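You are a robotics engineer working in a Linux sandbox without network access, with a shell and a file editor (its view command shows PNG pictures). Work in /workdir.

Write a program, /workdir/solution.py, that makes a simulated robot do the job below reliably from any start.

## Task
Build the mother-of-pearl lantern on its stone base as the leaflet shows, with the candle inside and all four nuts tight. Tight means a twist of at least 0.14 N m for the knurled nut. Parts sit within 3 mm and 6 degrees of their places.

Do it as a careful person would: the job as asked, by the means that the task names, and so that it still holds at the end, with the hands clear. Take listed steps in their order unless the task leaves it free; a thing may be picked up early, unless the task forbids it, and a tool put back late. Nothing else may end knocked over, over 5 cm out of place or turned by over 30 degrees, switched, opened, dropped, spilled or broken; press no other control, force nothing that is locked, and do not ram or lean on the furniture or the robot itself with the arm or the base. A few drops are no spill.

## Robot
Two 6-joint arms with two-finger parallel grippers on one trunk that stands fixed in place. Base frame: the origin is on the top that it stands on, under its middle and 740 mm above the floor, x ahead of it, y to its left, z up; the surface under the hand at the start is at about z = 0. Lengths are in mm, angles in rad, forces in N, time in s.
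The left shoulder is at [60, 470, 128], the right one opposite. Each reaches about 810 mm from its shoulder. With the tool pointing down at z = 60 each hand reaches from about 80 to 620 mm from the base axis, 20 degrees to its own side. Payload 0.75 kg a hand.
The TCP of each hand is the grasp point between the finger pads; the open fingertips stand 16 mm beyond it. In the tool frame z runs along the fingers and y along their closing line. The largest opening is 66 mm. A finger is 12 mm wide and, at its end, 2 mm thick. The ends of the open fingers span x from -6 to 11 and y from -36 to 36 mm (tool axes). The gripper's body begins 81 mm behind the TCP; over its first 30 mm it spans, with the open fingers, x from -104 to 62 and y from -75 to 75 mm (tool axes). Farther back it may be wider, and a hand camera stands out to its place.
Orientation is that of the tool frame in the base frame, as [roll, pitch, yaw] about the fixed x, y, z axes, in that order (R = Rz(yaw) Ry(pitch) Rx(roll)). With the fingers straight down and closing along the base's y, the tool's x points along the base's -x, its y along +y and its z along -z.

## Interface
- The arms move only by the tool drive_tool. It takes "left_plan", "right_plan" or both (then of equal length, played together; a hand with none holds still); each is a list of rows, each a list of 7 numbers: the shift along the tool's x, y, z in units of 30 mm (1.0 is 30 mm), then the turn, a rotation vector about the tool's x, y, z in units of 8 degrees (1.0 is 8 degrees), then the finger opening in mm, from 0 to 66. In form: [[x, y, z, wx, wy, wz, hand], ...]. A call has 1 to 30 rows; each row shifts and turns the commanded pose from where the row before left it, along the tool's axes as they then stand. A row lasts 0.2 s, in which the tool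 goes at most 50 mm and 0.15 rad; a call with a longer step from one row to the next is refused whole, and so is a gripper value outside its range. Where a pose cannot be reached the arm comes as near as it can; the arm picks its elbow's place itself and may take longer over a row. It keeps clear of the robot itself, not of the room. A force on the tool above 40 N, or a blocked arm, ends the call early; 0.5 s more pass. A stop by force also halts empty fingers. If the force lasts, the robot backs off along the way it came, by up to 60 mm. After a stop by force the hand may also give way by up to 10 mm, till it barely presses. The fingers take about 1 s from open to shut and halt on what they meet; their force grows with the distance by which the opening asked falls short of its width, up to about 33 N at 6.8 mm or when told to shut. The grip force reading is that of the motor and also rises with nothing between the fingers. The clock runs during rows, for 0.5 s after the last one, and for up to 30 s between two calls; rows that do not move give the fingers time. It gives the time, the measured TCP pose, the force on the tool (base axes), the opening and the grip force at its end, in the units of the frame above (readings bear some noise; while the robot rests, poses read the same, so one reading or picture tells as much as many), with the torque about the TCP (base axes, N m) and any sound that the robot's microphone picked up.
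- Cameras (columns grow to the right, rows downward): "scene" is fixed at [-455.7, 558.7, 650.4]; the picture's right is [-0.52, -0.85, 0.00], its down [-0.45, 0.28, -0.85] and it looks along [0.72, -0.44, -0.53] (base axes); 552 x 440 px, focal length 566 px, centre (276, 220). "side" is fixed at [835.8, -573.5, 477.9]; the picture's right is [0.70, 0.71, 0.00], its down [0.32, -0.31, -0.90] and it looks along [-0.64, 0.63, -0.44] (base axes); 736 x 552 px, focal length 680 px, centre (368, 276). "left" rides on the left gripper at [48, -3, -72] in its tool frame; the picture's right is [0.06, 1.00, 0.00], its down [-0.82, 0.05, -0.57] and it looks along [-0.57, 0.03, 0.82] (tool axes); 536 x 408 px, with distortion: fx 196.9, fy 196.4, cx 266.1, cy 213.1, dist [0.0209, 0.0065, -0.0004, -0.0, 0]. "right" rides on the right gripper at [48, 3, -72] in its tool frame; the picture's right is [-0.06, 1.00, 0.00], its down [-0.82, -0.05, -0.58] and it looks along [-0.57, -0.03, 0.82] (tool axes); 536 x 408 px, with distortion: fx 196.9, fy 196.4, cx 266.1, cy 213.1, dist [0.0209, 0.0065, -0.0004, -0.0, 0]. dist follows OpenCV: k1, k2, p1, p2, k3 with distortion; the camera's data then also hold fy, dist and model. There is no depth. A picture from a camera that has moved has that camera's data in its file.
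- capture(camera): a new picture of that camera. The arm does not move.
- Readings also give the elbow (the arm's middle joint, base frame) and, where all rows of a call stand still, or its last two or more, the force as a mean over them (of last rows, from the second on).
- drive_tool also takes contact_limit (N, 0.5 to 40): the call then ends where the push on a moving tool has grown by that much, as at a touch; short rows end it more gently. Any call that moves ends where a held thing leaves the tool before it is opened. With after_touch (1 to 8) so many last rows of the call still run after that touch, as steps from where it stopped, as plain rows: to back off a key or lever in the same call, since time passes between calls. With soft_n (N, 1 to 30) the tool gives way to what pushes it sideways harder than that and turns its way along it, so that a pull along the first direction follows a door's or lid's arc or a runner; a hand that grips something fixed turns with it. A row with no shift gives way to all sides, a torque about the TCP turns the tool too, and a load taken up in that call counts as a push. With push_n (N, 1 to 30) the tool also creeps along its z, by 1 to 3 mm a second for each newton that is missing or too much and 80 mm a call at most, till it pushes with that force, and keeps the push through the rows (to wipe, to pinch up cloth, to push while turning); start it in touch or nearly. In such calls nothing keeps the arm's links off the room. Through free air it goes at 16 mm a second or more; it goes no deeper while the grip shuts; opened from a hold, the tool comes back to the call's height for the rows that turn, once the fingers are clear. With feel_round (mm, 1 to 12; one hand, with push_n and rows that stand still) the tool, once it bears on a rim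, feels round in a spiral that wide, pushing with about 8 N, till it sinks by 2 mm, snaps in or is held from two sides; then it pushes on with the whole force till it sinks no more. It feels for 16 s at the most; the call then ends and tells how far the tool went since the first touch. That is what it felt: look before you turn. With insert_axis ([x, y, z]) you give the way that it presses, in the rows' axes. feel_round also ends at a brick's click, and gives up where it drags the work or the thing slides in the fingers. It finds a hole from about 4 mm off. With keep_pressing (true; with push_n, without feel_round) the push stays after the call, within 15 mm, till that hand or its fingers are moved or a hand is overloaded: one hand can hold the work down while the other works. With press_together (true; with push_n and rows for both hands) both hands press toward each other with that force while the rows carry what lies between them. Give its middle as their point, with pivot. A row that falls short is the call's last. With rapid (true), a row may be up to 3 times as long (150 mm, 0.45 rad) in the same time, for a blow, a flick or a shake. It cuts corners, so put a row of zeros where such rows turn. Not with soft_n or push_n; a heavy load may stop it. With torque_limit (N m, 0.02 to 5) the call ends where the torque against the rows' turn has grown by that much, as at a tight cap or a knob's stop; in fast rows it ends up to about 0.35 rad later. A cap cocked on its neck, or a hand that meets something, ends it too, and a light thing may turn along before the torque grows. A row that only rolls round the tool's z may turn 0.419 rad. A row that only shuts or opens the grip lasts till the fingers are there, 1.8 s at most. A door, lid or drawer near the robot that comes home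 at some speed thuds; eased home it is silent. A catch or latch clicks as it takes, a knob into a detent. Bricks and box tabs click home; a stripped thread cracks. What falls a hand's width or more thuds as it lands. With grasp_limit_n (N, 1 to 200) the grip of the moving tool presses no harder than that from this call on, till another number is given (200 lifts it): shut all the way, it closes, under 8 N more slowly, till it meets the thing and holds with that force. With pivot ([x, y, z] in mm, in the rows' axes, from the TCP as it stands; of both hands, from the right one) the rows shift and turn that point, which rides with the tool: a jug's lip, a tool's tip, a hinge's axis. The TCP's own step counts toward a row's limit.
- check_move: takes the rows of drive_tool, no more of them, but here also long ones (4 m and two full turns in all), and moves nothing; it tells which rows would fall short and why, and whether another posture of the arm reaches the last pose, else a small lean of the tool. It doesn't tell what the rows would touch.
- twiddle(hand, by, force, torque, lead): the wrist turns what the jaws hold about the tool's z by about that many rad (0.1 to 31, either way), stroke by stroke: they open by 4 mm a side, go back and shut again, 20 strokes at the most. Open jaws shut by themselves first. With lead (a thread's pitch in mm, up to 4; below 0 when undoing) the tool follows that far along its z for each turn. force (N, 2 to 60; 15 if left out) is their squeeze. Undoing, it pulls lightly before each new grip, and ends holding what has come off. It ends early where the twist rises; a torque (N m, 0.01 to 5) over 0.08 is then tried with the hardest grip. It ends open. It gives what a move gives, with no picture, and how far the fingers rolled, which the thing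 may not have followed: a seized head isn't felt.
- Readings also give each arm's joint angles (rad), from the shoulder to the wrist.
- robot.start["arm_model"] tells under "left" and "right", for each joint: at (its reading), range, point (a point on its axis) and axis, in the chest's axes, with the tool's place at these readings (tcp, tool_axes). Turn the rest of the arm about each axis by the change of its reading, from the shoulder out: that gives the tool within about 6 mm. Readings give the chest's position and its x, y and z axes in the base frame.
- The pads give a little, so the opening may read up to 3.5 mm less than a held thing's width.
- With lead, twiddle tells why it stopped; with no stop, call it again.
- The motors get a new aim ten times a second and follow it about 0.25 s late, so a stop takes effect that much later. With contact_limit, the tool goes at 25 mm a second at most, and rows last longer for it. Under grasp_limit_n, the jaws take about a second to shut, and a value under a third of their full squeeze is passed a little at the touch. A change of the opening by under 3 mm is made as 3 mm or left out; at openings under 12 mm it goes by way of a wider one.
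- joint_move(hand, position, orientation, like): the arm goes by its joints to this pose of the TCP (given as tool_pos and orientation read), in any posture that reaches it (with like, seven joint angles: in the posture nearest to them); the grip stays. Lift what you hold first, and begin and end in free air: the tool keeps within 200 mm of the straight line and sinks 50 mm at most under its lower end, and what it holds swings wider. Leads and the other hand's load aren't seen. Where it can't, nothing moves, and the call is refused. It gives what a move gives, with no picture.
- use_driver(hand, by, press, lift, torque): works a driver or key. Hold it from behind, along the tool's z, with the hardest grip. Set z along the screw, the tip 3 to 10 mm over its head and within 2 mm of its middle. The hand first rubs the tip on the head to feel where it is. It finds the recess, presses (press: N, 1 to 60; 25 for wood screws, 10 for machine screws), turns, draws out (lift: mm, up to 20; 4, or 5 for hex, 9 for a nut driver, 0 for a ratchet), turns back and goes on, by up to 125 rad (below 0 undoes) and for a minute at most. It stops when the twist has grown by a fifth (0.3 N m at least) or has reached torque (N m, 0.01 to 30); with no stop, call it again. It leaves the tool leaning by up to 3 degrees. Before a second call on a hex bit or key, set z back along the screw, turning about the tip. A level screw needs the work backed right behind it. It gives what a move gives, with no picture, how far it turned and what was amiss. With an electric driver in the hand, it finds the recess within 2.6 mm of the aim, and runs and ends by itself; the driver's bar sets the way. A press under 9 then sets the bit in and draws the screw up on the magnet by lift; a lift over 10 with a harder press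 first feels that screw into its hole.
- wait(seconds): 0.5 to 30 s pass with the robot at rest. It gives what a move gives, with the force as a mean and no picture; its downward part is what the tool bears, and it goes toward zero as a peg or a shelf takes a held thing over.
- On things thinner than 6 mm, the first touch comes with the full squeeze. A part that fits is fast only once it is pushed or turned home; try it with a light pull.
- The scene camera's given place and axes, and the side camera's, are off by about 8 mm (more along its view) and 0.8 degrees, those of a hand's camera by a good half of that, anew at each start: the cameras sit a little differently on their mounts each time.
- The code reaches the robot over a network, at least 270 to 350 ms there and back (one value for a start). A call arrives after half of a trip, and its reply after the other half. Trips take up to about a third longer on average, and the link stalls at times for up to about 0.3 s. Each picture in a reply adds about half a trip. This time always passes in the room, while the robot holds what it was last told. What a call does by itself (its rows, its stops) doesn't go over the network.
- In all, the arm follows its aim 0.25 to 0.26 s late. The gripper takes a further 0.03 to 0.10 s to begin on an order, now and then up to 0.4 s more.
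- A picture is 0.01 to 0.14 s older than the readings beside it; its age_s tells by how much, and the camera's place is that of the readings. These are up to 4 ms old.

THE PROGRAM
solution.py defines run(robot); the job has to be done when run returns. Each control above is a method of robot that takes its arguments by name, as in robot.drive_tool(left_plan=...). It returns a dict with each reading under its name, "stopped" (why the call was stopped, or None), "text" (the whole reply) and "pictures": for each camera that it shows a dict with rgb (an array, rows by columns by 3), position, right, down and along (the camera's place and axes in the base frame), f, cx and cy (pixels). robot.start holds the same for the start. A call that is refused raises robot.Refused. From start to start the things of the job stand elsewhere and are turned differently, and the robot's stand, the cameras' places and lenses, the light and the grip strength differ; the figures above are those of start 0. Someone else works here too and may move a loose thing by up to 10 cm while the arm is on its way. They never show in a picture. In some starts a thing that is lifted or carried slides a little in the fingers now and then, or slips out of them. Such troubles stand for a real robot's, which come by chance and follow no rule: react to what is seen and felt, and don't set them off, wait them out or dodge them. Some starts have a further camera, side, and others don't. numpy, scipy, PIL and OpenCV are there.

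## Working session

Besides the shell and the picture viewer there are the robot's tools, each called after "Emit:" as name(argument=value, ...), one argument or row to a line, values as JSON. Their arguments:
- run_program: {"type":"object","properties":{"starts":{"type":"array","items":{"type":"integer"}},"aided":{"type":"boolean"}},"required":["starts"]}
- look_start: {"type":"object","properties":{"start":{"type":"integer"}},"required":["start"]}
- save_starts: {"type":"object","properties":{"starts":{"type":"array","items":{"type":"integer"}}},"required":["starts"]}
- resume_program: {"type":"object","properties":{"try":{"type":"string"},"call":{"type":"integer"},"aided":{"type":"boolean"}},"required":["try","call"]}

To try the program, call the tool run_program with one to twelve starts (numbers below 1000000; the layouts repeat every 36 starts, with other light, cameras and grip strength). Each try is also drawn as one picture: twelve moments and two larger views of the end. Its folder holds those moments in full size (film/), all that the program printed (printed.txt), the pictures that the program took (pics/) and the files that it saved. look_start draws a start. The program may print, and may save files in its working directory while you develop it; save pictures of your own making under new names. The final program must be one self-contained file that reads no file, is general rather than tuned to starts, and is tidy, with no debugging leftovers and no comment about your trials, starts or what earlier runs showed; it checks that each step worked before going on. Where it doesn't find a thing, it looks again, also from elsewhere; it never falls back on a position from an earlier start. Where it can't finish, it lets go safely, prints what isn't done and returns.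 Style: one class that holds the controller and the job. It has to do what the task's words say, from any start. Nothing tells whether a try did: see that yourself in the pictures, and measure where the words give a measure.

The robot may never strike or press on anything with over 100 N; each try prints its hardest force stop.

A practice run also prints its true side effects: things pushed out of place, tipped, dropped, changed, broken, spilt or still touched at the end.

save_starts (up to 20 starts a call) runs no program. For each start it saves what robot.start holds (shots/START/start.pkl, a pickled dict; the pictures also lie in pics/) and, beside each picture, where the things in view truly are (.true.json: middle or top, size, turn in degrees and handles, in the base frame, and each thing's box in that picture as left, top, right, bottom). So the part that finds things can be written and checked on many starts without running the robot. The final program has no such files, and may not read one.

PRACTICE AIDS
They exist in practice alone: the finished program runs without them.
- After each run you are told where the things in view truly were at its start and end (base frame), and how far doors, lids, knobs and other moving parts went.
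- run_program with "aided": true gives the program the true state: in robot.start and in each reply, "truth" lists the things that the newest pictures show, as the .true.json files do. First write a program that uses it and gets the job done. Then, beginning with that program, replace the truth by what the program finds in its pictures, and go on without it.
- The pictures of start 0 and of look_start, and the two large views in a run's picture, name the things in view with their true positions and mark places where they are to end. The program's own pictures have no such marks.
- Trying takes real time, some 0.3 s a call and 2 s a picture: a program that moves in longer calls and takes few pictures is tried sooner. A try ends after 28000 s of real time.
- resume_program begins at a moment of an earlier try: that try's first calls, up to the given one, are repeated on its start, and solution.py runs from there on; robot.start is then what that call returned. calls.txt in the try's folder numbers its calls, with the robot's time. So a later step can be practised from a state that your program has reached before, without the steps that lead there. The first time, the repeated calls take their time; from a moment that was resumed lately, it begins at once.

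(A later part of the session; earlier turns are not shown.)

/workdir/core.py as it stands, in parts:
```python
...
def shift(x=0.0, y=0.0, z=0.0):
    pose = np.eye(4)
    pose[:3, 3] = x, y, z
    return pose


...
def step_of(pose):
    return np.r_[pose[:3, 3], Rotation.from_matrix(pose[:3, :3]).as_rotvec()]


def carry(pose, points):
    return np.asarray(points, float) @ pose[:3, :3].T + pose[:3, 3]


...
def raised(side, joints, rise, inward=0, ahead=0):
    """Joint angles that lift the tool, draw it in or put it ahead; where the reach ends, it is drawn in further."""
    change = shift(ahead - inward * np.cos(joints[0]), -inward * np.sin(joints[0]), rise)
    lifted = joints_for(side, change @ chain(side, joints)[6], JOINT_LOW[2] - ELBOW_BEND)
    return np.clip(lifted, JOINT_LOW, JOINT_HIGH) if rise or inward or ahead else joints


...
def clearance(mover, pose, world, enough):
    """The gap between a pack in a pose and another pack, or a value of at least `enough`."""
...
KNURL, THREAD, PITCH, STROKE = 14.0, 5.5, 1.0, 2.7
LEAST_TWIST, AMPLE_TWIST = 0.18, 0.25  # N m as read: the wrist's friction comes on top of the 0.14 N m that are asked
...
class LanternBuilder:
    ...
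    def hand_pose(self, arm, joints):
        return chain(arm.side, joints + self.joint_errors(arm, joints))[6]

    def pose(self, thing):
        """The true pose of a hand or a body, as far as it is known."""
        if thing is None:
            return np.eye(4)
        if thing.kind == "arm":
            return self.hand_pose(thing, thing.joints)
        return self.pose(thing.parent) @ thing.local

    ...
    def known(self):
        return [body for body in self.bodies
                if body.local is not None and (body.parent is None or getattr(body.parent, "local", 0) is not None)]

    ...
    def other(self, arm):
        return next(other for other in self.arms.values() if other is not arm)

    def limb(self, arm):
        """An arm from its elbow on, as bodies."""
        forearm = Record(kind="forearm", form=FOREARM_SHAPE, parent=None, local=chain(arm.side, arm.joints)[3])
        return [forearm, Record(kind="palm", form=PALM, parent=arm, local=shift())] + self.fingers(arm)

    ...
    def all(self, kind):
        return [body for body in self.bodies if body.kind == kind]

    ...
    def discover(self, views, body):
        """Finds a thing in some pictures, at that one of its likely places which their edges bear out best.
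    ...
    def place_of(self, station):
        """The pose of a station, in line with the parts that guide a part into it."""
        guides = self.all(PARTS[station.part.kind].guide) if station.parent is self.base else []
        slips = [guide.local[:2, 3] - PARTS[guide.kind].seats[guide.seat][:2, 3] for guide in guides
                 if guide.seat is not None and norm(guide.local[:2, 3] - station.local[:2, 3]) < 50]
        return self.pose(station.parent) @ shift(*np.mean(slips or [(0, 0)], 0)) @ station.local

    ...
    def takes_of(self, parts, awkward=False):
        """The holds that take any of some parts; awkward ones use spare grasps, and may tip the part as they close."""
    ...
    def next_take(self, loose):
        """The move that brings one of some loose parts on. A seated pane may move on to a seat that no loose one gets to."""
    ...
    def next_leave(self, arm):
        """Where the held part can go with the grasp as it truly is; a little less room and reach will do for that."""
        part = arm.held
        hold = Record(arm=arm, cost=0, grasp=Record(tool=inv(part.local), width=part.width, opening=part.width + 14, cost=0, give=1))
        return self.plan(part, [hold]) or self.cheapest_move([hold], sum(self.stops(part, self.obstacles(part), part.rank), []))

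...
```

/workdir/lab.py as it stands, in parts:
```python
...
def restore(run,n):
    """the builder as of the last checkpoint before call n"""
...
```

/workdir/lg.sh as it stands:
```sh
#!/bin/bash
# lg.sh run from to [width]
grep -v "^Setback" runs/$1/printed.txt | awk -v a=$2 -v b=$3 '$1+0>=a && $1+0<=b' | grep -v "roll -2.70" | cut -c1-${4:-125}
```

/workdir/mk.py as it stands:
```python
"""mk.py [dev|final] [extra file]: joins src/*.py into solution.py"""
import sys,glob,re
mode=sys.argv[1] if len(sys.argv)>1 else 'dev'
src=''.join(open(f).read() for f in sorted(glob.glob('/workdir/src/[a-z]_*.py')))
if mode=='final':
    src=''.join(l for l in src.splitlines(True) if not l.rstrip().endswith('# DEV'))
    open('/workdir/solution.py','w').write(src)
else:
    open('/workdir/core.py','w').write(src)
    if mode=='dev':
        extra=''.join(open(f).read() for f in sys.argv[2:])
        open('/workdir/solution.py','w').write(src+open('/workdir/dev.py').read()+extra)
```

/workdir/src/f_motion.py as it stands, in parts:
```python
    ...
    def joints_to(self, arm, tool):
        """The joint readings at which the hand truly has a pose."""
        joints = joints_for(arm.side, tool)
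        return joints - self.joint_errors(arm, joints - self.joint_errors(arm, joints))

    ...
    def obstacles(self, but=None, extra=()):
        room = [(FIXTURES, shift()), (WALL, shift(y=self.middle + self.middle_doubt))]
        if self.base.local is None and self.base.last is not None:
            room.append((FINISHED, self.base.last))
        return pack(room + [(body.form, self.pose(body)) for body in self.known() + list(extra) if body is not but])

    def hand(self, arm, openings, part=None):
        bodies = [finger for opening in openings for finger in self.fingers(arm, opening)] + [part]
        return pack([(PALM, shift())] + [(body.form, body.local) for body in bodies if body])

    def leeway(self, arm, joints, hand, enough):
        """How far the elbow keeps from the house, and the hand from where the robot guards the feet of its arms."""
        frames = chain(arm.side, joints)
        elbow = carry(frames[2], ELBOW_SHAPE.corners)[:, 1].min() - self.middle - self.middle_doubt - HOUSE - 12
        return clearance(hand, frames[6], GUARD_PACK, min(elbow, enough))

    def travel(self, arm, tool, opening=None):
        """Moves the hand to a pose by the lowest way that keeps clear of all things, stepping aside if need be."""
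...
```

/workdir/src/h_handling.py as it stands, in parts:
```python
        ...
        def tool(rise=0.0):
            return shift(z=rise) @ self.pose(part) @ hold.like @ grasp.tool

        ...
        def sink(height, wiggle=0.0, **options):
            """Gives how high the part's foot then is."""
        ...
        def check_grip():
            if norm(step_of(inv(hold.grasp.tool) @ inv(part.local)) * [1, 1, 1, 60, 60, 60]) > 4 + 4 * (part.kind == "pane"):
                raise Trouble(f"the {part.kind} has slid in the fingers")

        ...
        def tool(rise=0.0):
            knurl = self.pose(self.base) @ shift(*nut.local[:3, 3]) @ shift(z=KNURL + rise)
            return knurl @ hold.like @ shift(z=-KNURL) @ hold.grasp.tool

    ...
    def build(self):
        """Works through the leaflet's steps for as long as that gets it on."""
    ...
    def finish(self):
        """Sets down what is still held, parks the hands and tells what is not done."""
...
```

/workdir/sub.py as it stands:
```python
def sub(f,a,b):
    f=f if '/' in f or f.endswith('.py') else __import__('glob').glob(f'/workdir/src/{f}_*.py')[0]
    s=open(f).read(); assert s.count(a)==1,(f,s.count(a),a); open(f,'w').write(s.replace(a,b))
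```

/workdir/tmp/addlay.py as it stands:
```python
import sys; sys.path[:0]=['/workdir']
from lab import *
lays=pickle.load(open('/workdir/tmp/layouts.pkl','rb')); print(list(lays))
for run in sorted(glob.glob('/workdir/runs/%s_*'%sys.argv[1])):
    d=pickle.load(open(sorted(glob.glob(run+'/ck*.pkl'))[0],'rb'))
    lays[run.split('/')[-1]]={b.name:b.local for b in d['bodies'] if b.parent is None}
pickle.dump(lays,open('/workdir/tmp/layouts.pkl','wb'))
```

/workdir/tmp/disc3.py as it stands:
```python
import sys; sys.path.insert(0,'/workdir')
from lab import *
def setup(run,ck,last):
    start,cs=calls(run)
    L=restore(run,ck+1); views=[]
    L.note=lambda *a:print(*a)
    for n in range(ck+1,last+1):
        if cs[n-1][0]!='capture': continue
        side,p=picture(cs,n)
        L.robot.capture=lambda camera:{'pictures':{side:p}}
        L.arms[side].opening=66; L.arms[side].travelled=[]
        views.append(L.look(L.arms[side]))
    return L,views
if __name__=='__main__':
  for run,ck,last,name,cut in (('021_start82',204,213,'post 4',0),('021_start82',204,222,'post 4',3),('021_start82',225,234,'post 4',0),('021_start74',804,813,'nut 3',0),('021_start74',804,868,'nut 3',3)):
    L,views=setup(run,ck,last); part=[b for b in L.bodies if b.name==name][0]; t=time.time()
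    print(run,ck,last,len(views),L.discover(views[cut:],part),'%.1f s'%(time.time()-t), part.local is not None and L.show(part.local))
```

```bash
cd /workdir && python - <<'EOF'
import sys; sys.path.insert(0,'.')
from sub import sub
sub('h','''            for tries in range(3):
                grip = part.local
                sink(gate + 5, again=tries > 0)
                check_grip()
                if norm(miss()[:, :2].mean(0)) < 1.2 or not gate:
                    break
''','''            for tries, enough in enumerate((1.2, 1.2, 1.6, 2.0, 2.4)):
                grip = part.local
                sink(gate + 5, again=tries > 0)
                check_grip()
                if norm(miss()[:, :2].mean(0)) < enough or not gate:
                    break
''')
sub('h','norm(offset[:2]) < 7:','norm(offset[:2]) < 4.5:')
sub('h','''            return knurl @ hold.like @ shift(z=-KNURL) @ hold.grasp.tool
''','''            return knurl @ hold.like @ shift(z=-KNURL) @ hold.grasp.tool @ shift(OUTWARD, 0, -0.5)
''')
sub('h','''            for tries in range(4):
                miss = step_of(inv(tool()) @ self.pose(arm))''','''            for tries, enough in enumerate((0.9, 0.9, 0.9, 1.2, 1.5, 2.0)):
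                miss = step_of(inv(tool()) @ self.pose(arm))''')
sub('h','''                if norm(miss[:2]) < 1.5 and abs(miss[2] + 0.5) < 3.2:''','''                if (abs(miss[:3]) < [enough, 2 * enough, 3.2]).all():''')
sub('b','''LEAST_TWIST, AMPLE''','''OUTWARD = 0.5  # a stretched arm gives way more easily inward, so a stroke begins with the wrist this far beyond the rod
LEAST_TWIST, AMPLE''')
EOF
python mk.py core; cat tmp/dbgtravel.py; cat tmp/fake.py
```

```text
import sys; sys.path[:0]=['/workdir','/workdir/tmp']
from fake import *
L=Fake.__new__(Fake); L.__dict__.update(pickle.load(open('/workdir/tmp/stuck%s.pkl'%sys.argv[1],'rb'))); L.verbose=True
print({b.name:L.pose(b)[:3,3].round().tolist() for b in L.known() if b.parent is None})
for a in L.arms.values(): print(a.side,a.joints.round(2),L.pose(a)[:3,3].round(),a.held and a.held.name)
arm=L.arms['right']; hand=L.hand(arm,[49])
mv=L.next_take(L.pending()); h=mv.take; L.describe(h)
T=L.pose(h.station.part)@h.like@h.grasp.tool
for z in (0,20,40,80,120,160,200):
    print(z,[round(float(L.leeway(arm,raised('right',L.joints_to(arm,T),z,i),hand,99))) for i in (0,-40,-80)])
print('now',L.leeway(arm,arm.joints,hand,99))
import sys; sys.path[:0]=['/workdir']
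from lab import *
class Fake(Lab):
    def follow(s,arm,path,opening=None,learn=True):
        arm.joints=path[-1]; arm.opening=arm.opening if opening is None else opening; s.rows+=len(path)
    def set_grip(s,arm,o): arm.opening=o or s.width; s.reading={arm.side+'_finger_force':0}
    def look(s,arm,dragged=False):
        for b in s.bodies: b.share=b.group_share=0.7
    def restate(s,arm): pass
    def catch_thread(s,arm,seat): arm.joints=np.r_[arm.joints[:5],2.7]; return True
    def roll(s,arm,w,*a,**k): arm.joints=np.r_[arm.joints[:5],w]; return w>0
    def firm_up(s,arm):
        for n in s.all("nut"):
            if n.slack: n.local=PARTS["nut"].seats[n.seat]
        return 0.3
    def take(s,h): s.width=h.grasp.width; super().take(h)
    def note(s,*a):
        if a[0] in('TAKE','LEAVE','TROUBLE'):
            s.moves_+=1
            if a[0]=='TROUBLE': pickle.dump({k:v for k,v in s.__dict__.items() if k!='robot'},open('/workdir/tmp/stuck%s.pkl'%s.key,'wb')); raise SystemError(a[1])
            if s.verbose: print(*a)
            elif a[0]=='LEAVE' and a[1].startswith('nut') and s.key=='x': print(*a)
            elif a[0]=='LEAVE': s.log.append(a[1][:5].strip()+a[2][0].upper()+a[3][5:]+('' if 'seat None' not in a[4] else '*')+('' if a[4].endswith('drop 0') else 'd'+a[4].split()[-1]))
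def sim(lay,verbose,key):
    L=Fake(start_of(0)); L.key=key; L.verbose=verbose; L.rows=L.moves_=0; L.log=[]
    for b in L.bodies:
        if b.name in lay: b.local=lay[b.name]
    for a in L.arms.values(): a.joints=joints_for(a.side,outward_pose(a.side,*PARKED))
    t=time.time(); L.middle,L.middle_doubt=L.base.local[1,3],0
    try: L.make_room(); L.build(); r='ok'
    except (RuntimeError,SystemError) as e: r=str(e)
    return '%s moves %d rows %d %.0fs\n   '%(r,L.moves_,L.rows,time.time()-t)+' '.join(L.log)
if __name__=='__main__':
    lays=pickle.load(open('/workdir/tmp/layouts.pkl','rb'))
    for k,lay in lays.items():
        if len(sys.argv)==1 or k.split('start')[1] in sys.argv[1:]: print(k,lay['base 1'][:2,3].round(),sim(lay,len(sys.argv)==2,k.split('start')[1]),flush=True)
```

```bash
cd /workdir && cat > tmp/nfw.py <<'EOF'
import sys; sys.path.insert(0,'/workdir')
from lab import *
L=restore('024_start155',63); arm=L.arms['right']; part=arm.held
mv=L.next_leave(arm); h=mv.leave; L.note=lambda *a:print(*a); L.describe(h)
st=h.station; above=shift(z=st.rise)@L.place_of(st)@h.like@inv(part.local)
world=L.obstacles(arm.held,L.limb(L.other(arm))); goal=L.joints_to(arm,above); hand=L.hand(arm,[arm.opening],arm.held)
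print(arm.joints,goal,L.other(arm).joints,L.other(arm).parked)
print({b.name:L.pose(b)[:3,3].round().tolist() for b in L.known() if b.parent is None})
def room(j):
    pose=L.hand_pose(arm,j); return round(clearance(hand,pose,world,25)),round(L.leeway(arm,j,hand,25)),round(carry(pose,hand.corners)[:,2].min())
print(room(arm.joints),room(goal))
for r0,r1 in ((0,0),(40,40),(90,90),(150,150),(220,220)):
    corners=[arm.joints,raised(arm.side,arm.joints,r0),raised(arm.side,goal,r1),goal]
    print(r0,[[room(j) for j in np.linspace(a,b,5)] for a,b in zip(corners,corners[1:])])
EOF
python tmp/nfw.py
```

```text
LEAVE nut 3 right tilt -13 [120. -20.   0.] seat None q [ 1.51  0.57  1.45 -0.16  1.25 -0.81] cost 0.1 drop 0
[ 1.93 -0.31  2.51  0.03  1.13  0.05] [ 1.51  0.52  1.39 -0.15  1.35 -0.82] [-0.   -0.39  1.78  0.    1.83  0.  ] True
{'base 1': [277.0, -52.0, 0.0], 'leaflet 1': [410.0, -157.0, 0.0], 'post rack 1': [88.0, 173.0, 0.0], 'panel rack 1': [340.0, 189.0, 0.0], 'pane rack 1': [299.0, -288.0, 0.0], 'frame 1': [302.0, -509.0, 14.0], 'cowl 1': [330.0, 387.0, 0.0], 'candle 1': [528.0, 152.0, 0.0], 'cup 1': [100.0, 336.0, 0.0], 'nut 1': [118.0, -109.0, 0.0], 'nut 2': [199.0, -207.0, 0.0], 'nut 4': [118.0, -151.0, 0.0]}
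(25, 25, 39) (9, 25, 40)
0 [[(25, 25, 39), (25, 25, 39), (25, 25, 39), (25, 25, 39), (25, 25, 39)], [(25, 25, 39), (25, 25, 57), (8, 25, 62), (-14, 25, 56), (9, 25, 40)], [(9, 25, 40), (9, 25, 40), (9, 25, 40), (9, 25, 40), (9, 25, 40)]]
40 [[(25, 25, 39), (25, 25, 49), (25, 25, 59), (25, 25, 69), (25, 25, 79)], [(25, 25, 79), (25, 25, 100), (9, 25, 106), (-15, 25, 99), (9, 25, 80)], [(9, 25, 80), (8, 25, 70), (8, 25, 60), (8, 25, 50), (9, 25, 40)]]
90 [[(25, 25, 39), (25, 25, 60), (25, 25, 83), (25, 25, 106), (25, 25, 129)], [(25, 25, 129), (25, 25, 152), (9, 25, 160), (-15, 25, 152), (8, 25, 130)], [(8, 25, 130), (7, 25, 107), (7, 25, 85), (7, 25, 62), (9, 25, 40)]]
150 [[(25, 25, 39), (25, 25, 74), (25, 25, 111), (25, 25, 150), (25, 25, 189)], [(25, 25, 189), (25, 25, 214), (9, 25, 222), (-15, 25, 214), (8, 25, 190)], [(8, 25, 190), (4, 25, 152), (3, 25, 114), (5, 25, 77), (9, 25, 40)]]
220 [[(25, 25, 39), (25, 25, 90), (25, 25, 145), (25, 25, 202), (25, 25, 259)], [(25, 25, 259), (25, 25, 290), (5, 25, 300), (-15, 25, 289), (7, 25, 259)], [(7, 25, 259), (-2, 25, 207), (-2, 25, 151), (-1, 25, 95), (9, 25, 40)]]
```

```bash
cd /workdir && cat >> tmp/nfw.py <<'EOF'
for aside in ((120,0),(0,90),(-80,0)):
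  for r0,r1 in ((0,0),(90,90)):
    corners=[arm.joints,raised(arm.side,arm.joints,r0),raised(arm.side,goal,r1),goal]
    corners[2:2]=[raised(arm.side,c,0,*aside) for c in corners[1:3]]
    print(aside,r0,[[min(room(j)) for j in np.linspace(a,b,7)] for a,b in zip(corners,corners[1:]) if a is not b])
try: L.follow=lambda *a:print('ok'); L.restate=lambda a:None; L.travel(arm,above)
except Trouble as t: print(t)
EOF
python tmp/nfw.py | tail -8; ./lg.sh 024_start155 60 90 150
```

```text
220 [[(25, 25, 39), (25, 25, 90), (25, 25, 145), (25, 25, 202), (25, 25, 259)], [(25, 25, 259), (25, 25, 290), (5, 25, 300), (-15, 25, 289), (7, 25, 259)], [(7, 25, 259), (-2, 25, 207), (-2, 25, 151), (-1, 25, 95), (9, 25, 40)]]
(120, 0) 0 [[25, 20, 4, -16, -36, -48, -50], [-50, -32, 13, 25, 25, 25, 16], [16, 1, -13, -21, -6, 8, 9]]
(120, 0) 90 [[25, 25, 25, 25, 25, 25, 25], [25, 25, 25, 17, 6, 2, -11], [-11, 16, 25, 25, 25, 25, 16], [16, 2, -13, -21, -6, 8, 8], [8, 8, 7, 7, 7, 8, 9]]
(0, 90) 0 [[25, 25, 25, 25, 25, 25, 22], [22, 25, 25, 25, 20, 0, -5], [-5, 5, 14, 24, 25, 18, 9]]
(0, 90) 90 [[25, 25, 25, 25, 25, 25, 25], [25, 25, 25, 25, 25, 25, 25], [25, 25, 25, 25, 25, 25, 4], [4, 14, 25, 25, 25, 18, 8], [8, 8, 7, 7, 7, 8, 9]]
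(-80, 0) 0 [[25, 25, 25, 25, 25, 25, 25], [25, 25, 8, -26, -25, -22, -9], [-9, -1, 6, 1, -4, -2, 9]]
(-80, 0) 90 [[25, 25, 25, 25, 25, 25, 25], [25, 25, 25, 25, 25, 25, 25], [25, 25, 5, -27, -27, -20, 24], [24, 19, 12, 3, -3, -2, 8], [8, 8, 7, 7, 7, 8, 9]]
the right hand has no free way
  60 gripped 20.7 of 22.0 33.1
  62 held (-1.1 -0.1 -0.1 | 0.1 -0.5 0.0) share 0.64
  62 LEAVE nut 3 right tilt -13 [120. -20.   0.] seat None q [ 1.51  0.57  1.45 -0.16  1.25 -0.81] cost 0.1 drop 0
  63 TROUBLE the right hand has no free way
  63 LEAVE nut 3 right tilt -13 [120. -20.   0.] seat None q [ 1.51  0.57  1.45 -0.16  1.25 -0.81] cost 0.1 drop 0
  64 TROUBLE the right hand has no free way
  64 LEAVE nut 3 right tilt -13 [120. -20.   0.] seat None q [ 1.51  0.57  1.45 -0.16  1.25 -0.81] cost 0.1 drop 0
  65 TROUBLE the right hand has no free way
  65 LEAVE nut 3 right tilt -13 [120. -20.   0.] seat None q [ 1.51  0.57  1.45 -0.16  1.25 -0.81] cost 0.1 drop 0
  66 TROUBLE the right hand has no free way
  66 LEAVE nut 3 right tilt -13 [ 80. -60.   0.] seat None q [1.42 0.31 1.89 0.28 0.85 1.75] cost 0.4 drop 0
  72   to 5.0: (4.2 0.0 3.7 | -0.2 -10.4 0.1) share 1.05 (-0.2 0.0 -1.3 | -0.0 10.0 -0.0)
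  72 TROUBLE the nut has slid in the fingers
  73 LEAVE nut 3 right tilt -24 [120. -20.   0.] seat None q [ 1.52  0.3   1.96 -0.36  0.51 -2.4 ] cost 1.1 drop 0
  80   to 5.0: (1.9 -1.6 4.6 | -0.2 -0.2 0.4) share 0.98 (-0.0 -0.0 -0.0 | 0.1 0.1 0.0)
  82   to -1.5: (-0.1 0.9 -1.7 | 0.1 -0.1 -0.1) share 0.99 (-0.2 -0.0 0.2 | 0.2 0.2 0.1)
  85 left (-4.3 1.1 0.0 | 0.0 0.0 -0.0) share 1.22
  85 TAKE cup 1 left tilt -24 [100. 336.   0.] seat None q [-1.21 -0.09  2.53 -0.    1.11 -0.11] cost 0.0 drop 0
```

```bash
cd /workdir && python - <<'EOF'
import sys; sys.path.insert(0,'.')
from sub import sub
sub('f','((0, 0), (120, 0), (0, 90), (-80, 0))','((0, 0), (120, 0), (0, 90), (0, 45), (-80, 0))')
EOF
python mk.py core; python tmp/nfw.py | tail -1; cat mkres.py; cat > tmp/go2.py <<'EOF'
def go(s):
    try: s.build()
    finally: s.finish()
EOF
cat tmp/go1.py; python - <<'EOF'
import sys; sys.path[:0]=['/workdir','/workdir/tmp']
from disc3 import *
L,views=setup('024_start149',710,728); part=L.all('frame')[0]; L.discover(views[3:],part)
for h in L.takes_of([part]): L.describe(h)
mv=L.next_take([part]); L.describe(mv.take); L.describe(mv.leave)
EOF
```

```text
the right hand has no free way
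"""mkres.py run call extra.py : solution that resumes from the checkpoint at that call"""
import sys,base64,zlib,os
run,n=sys.argv[1],int(sys.argv[2])
data=base64.b85encode(zlib.compress(open(f'runs/{run}/ck{n:04d}.pkl','rb').read())).decode()
body=open(sys.argv[3]).read() if len(sys.argv)>3 else "def go(s): s.build()\n"
open('tmp/_res.py','w').write(f'''
def main(robot):
    import base64, zlib
    open('ck{n:04d}.pkl','wb').write(zlib.decompress(base64.b85decode({data!r})))
    go(_resume(robot,'ck{n:04d}.pkl'))
'''+body)
os.system('python mk.py dev tmp/_res.py')
def go(s):
    n = s.all("nut")[0]
    s.stands = []
    for _ in range(12):
        s.checkpoint(None)
        try:
            s.advance([n])
        except Trouble as t:
            s.note("TROUBLE", t); s.setbacks += 1
        if n.seat is not None: break
    s.finish()
discover frame 1 [ 385. -419.   11.] [0.1  0.15 0.98] rank 0 [0.77, 0.78, 0.8]
discover frame 1 [ 385. -419.   11.] [0.1  0.15 0.98] rank 0 [0.75, 0.78, 0.8]
TAKE frame 1 right tilt 0 [ 385. -419.   11.] seat None q [ 0.32  0.14  2.13 -0.11  1.02 -0.57] cost 0.0 drop 0
TAKE frame 1 right tilt 12 [ 385. -419.   11.] seat None q [ 0.22  0.04  2.24  0.06  0.84 -0.77] cost 0.1 drop 0
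TAKE frame 1 right tilt 24 [ 385. -419.   11.] seat None q [ 0.1  -0.02  2.35  0.33  0.71 -1.1 ] cost 0.2 drop 0
TAKE frame 1 right tilt 0 [ 385. -419.   11.] seat None q [ 0.32  0.14  2.13 -0.11  1.02 -0.57] cost 0.0 drop 0
TAKE frame 1 right tilt 0 [327.   1. 135.] seat 0 q [ 1.12  0.63  0.88  0.02  1.63 -0.37] cost 0.0 drop 0
```

```bash
cd /workdir && sed -i 's/for aside in ((120,0),(0,90),(-80,0)):/for aside in ((0,45),(0,65),(0,90)):/; s/for r0,r1 in ((0,0),(90,90)):/for r0,r1 in ((0,0),(40,40),(90,90),(90,40),(150,150)):/' tmp/nfw.py; python tmp/nfw.py | tail -16
```

```text
(0, 45) 0 [[25, 25, 25, 25, 25, 25, 25], [25, 25, 25, 10, -15, 13, 22], [22, 25, 25, 24, 19, 14, 9]]
(0, 45) 40 [[25, 25, 25, 25, 25, 25, 25], [25, 25, 25, 25, 25, 25, 25], [25, 25, 25, 12, -14, 12, 25], [25, 25, 25, 24, 19, 14, 9], [9, 8, 8, 8, 8, 8, 9]]
(0, 45) 90 [[25, 25, 25, 25, 25, 25, 25], [25, 25, 25, 25, 25, 25, 25], [25, 25, 25, 13, -13, 12, 25], [25, 25, 25, 24, 19, 13, 8], [8, 8, 7, 7, 7, 8, 9]]
(0, 45) 90 [[25, 25, 25, 25, 25, 25, 25], [25, 25, 25, 25, 25, 25, 25], [25, 25, 25, 14, -13, 12, 25], [25, 25, 25, 24, 19, 14, 9], [9, 8, 8, 8, 8, 8, 9]]
(0, 45) 150 [[25, 25, 25, 25, 25, 25, 25], [25, 25, 25, 25, 25, 25, 25], [25, 25, 25, 13, -13, 12, 25], [25, 25, 25, 24, 18, 13, 8], [8, 5, 4, 3, 4, 6, 9]]
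(0, 65) 0 [[25, 25, 25, 25, 25, 25, 24], [24, 25, 25, 22, 8, 15, 10], [10, 17, 24, 25, 23, 16, 9]]
(0, 65) 40 [[25, 25, 25, 25, 25, 25, 25], [25, 25, 25, 25, 25, 25, 25], [25, 25, 25, 24, 8, 25, 13], [13, 22, 25, 25, 23, 16, 9], [9, 8, 8, 8, 8, 8, 9]]
(0, 65) 90 [[25, 25, 25, 25, 25, 25, 25], [25, 25, 25, 25, 25, 25, 25], [25, 25, 25, 25, 9, 25, 22], [22, 25, 25, 25, 23, 16, 8], [8, 8, 7, 7, 7, 8, 9]]
(0, 65) 90 [[25, 25, 25, 25, 25, 25, 25], [25, 25, 25, 25, 25, 25, 25], [25, 25, 25, 25, 9, 25, 13], [13, 22, 25, 25, 23, 16, 9], [9, 8, 8, 8, 8, 8, 9]]
(0, 65) 150 [[25, 25, 25, 25, 25, 25, 25], [25, 25, 25, 25, 25, 25, 25], [25, 25, 25, 25, 9, 25, 25], [25, 25, 25, 25, 23, 15, 8], [8, 5, 4, 3, 4, 6, 9]]
(0, 90) 0 [[25, 25, 25, 25, 25, 25, 22], [22, 25, 25, 25, 20, 0, -5], [-5, 5, 14, 24, 25, 18, 9]]
(0, 90) 40 [[25, 25, 25, 25, 25, 25, 25], [25, 25, 25, 25, 25, 25, 25], [25, 25, 25, 25, 25, 25, -9], [-9, 5, 18, 25, 25, 18, 9], [9, 8, 8, 8, 8, 8, 9]]
(0, 90) 90 [[25, 25, 25, 25, 25, 25, 25], [25, 25, 25, 25, 25, 25, 25], [25, 25, 25, 25, 25, 25, 4], [4, 14, 25, 25, 25, 18, 8], [8, 8, 7, 7, 7, 8, 9]]
(0, 90) 90 [[25, 25, 25, 25, 25, 25, 25], [25, 25, 25, 25, 25, 25, 25], [25, 25, 25, 25, 25, 25, -9], [-9, 5, 18, 25, 25, 18, 9], [9, 8, 8, 8, 8, 8, 9]]
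(0, 90) 150 [[25, 25, 25, 25, 25, 25, 25], [25, 25, 25, 25, 25, 25, 25], [25, 25, 25, 25, 25, 25, 25], [25, 25, 25, 25, 25, 18, 8], [8, 5, 4, 3, 4, 6, 9]]
the right hand has no free way
```

```bash
cd /workdir && python - <<'EOF'
import sys; sys.path.insert(0,'.')
from sub import sub
sub('f','''        for aside, rises in itertools.product(((0, 0), (120, 0), (0, 90), (0, 45), (-80, 0)), detours):''','''        for aside, rises in itertools.product(((0, 0), (120, 0), (0, 90), (0, 60), (-80, 0), self.rng.uniform(-60, 120, 2)), detours):''')
EOF
python mk.py core; python tmp/nfw.py | tail -1; (time python tmp/fake.py 149 157 150) 2>&1 | tail -12; python mkres.py 024_start149 710 tmp/go2.py; ls runs | tail -3; grep -n "^710 \|^709 " runs/024_start149/calls.txt
```

```text
the right hand has no free way

real	0m0.569s
user	0m0.484s
sys	0m0.044s
024_start159
024_start161
024_start164
709:709 1382.1 s joint_move
710:710 1383.3 s drive_tool
```

```bash
cd /workdir && python - <<'EOF'
import sys; sys.path.insert(0,'.')
from sub import sub
sub('f','''        for aside, rises in itertools.product(((0, 0), (120, 0), (0, 90), (0, 60), (-80, 0), self.rng.uniform(-60, 120, 2)), detours):''','''        for aside, rises in itertools.product(((0, 0), (120, 0), (0, 90), (-80, 0), self.rng.uniform(-60, 120, 2)), detours):''')
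EOF
python mk.py core; python tmp/addlay.py 024; (time python tmp/fake.py 149 157 150) 2>&1 | tail -12; python mkres.py 024_start149 710 tmp/go2.py
```

```text
['009_start1', '009_start10', '009_start12', '009_start15', '009_start18', '009_start2', '009_start23', '009_start29', '009_start3', '009_start5', '009_start7', '009_start9', '018_start36', '018_start39', '018_start40', '018_start41', '018_start42', '018_start44', '018_start45', '018_start47', '018_start48', '018_start49', '018_start51', '018_start58', '021_start73', '021_start74', '021_start75', '021_start79', '021_start82', '021_start86', '021_start88', '021_start89', '021_start90', '021_start91', '021_start92', '021_start93', '023_start109', '023_start110', '023_start111', '023_start115', '023_start118', '023_start120', '023_start124', '023_start126', '023_start127', '023_start129', '023_start131', '023_start137']
024_start149 [328.  -1.] ok moves 48 rows 3187 49s
   nut 4L0* cup 1L0 candlL0 postL12 postR24 postL12 postL12* postR12 panelL-6d6 panelL0d10 panelL12d22 panelL24* panelR0d10 paneR12 paneR12 paneR24 paneR36 frameR0 nut 2R0 nut 4L0 nut 3R0 nut 1R0* nut 1L0 cowlL12
024_start150 [282. -50.] ok moves 48 rows 3245 48s
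   nut 1L-12* cup 1L0 candlL0 postL12 postR24 postL24 postL12* postR12 panelL-6d6 panelL-6d6 panelL0* panelR-6d6 panelL0* panelR-6d6 paneR12 paneR12 paneR12 paneR12 frameR0 nut 3R0 nut 2R0 nut 4R0 nut 1R0 cowlL12
024_start157 [333.  -3.] ok moves 48 rows 3243 38s
   nut 3R0* cup 1L0 candlL0 postL12 postL24 postL24 postL12* postR12 panelL-6d6 panelL0d10 panelL24d32 panelL0* panelR0d10 paneR12 paneR12 paneR24 paneR36 frameR0 nut 3L0 nut 1R0 nut 2R0 nut 4R-0* nut 4L0 cowlL12

real	2m15.226s
user	2m5.377s
sys	0m4.832s
```

Emit:
resume_program(
  try="024_start149",
  call=710,
)

```text
start 149: the program ran to its end; ended at 2410 s after 460 calls; force stops 1, the hardest at 40 N; side effects: none; picture: runs/025_start149/film.png
truly, at the start (base frame, mm): candle cup middle [294.0, 365.0, 10.0], turned 12.0 degrees; pillar candle middle [186.0, 365.0, 20.0], turned -4.0 degrees; corner post middle [192.0, 265.0, 64.0], turned -124.0 degrees; corner post middle [162.0, 221.0, 64.0], turned -124.0 degrees; corner post middle [132.0, 176.0, 64.0], turned -124.0 degrees; corner post middle [102.0, 131.0, 64.0], turned -124.0 degrees; carved panel middle [411.0, 268.0, 25.0], turned 1.0 degrees; carved panel middle [411.0, 222.0, 25.0], turned 1.0 degrees; carved panel middle [412.0, 176.0, 25.0], turned 1.0 degrees; carved panel middle [413.0, 130.0, 25.0], turned 1.0 degrees; shell pane middle [391.0, -132.0, 34.0], turned 16.0 degrees; shell pane middle [403.0, -176.0, 34.0], turned 16.0 degrees; shell pane middle [416.0, -220.0, 34.0], turned 16.0 degrees; shell pane middle [428.0, -265.0, 34.0], turned 16.0 degrees; top frame middle [355.0, -459.0, 19.0], turned -122.0 degrees; copper cowl middle [484.0, 454.0, 26.0], turned 101.0 degrees
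truly, at the end (base frame, mm): candle cup middle [333.0, 1.0, 40.0], turned -44.0 degrees; corner post middle [286.0, 43.0, 83.0], turned -87.0 degrees; corner post middle [374.0, 49.0, 83.0], turned -177.0 degrees; corner post middle [379.0, -39.0, 83.0], turned -88.0 degrees; corner post middle [291.0, -44.0, 83.0], turned -86.0 degrees; carved panel middle [330.0, 46.0, 56.0], turned 4.0 degrees; carved panel middle [288.0, -1.0, 56.0], turned -87.0 degrees; carved panel middle [377.0, 5.0, 56.0], turned -87.0 degrees; carved panel middle [335.0, -42.0, 56.0], turned 3.0 degrees; shell pane middle [330.0, 46.0, 105.0], turned 4.0 degrees; shell pane middle [376.0, 5.0, 105.0], turned 93.0 degrees; shell pane middle [335.0, -41.0, 105.0], turned 3.0 degrees; shell pane middle [289.0, 0.0, 105.0], turned 93.0 degrees; top frame middle [332.0, 1.0, 140.0], turned -87.0 degrees; copper cowl middle [333.0, 1.0, 162.0], turned 44.0 degrees; knurled nut middle [286.0, 43.0, 155.0], turned -18.0 degrees
 twist 0.31 
1142   roll -2.70 -> -2.691 35.6 [-9.7, 13.0, -8.7] twist -0.03 
1143   tight at 0.6, twist 0.258 base (328.9 -1.2 0.0 | 0.0 0.0 3.4)
1144 TAKE cowl 1 left tilt 12 [481. 455.   0.] seat None q [-0.06  0.23  1.92  0.06  0.77 -0.09] cost 0.0 drop 0
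1147 confirm 0.6478020381081444 0.6478020381081444
1149 take miss [0.8 0.5 1.9] [-0.1  0.6  0.2] share 0.60
1151 take miss [0.5 0.5 1.2] [-0.   0.2 -0.1] share 0.63
1152 gripped 16.8 of 18.4 32.8
1154 held (-0.8 0.9 -1.8 | -0.5 0.0 -0.1) share 0.68
1154 LEAVE cowl 1 left tilt 12 [329.  -2. 138.] seat 0 q [-1.08  0.51  0.98  0.05  1.41 -0.12] cost 0.0 drop 0
1160   to 12.4: (0.5 0.1 11.5 | -0.1 -0.1 0.1) share 0.57 (-0.0 -0.0 0.0 | -0.0 0.0 0.1)
1162   to 2.4: (-0.3 0.3 3.1 | -0.1 -0.2 0.2) share 0.56 (-0.0 -0.0 0.1 | -0.0 0.1 0.1)
1164   to -2.0: (0.9 0.6 -0.3 | -0.0 -0.3 0.1) share 0.56 (0.0 -0.1 0.3 | 0.0 -0.1 0.1)
1167 left (1.0 0.6 -0.5 | -0.1 -0.1 0.1) share 0.60
The lantern is built and its nuts are tight.
calls 460 cpu 33
```

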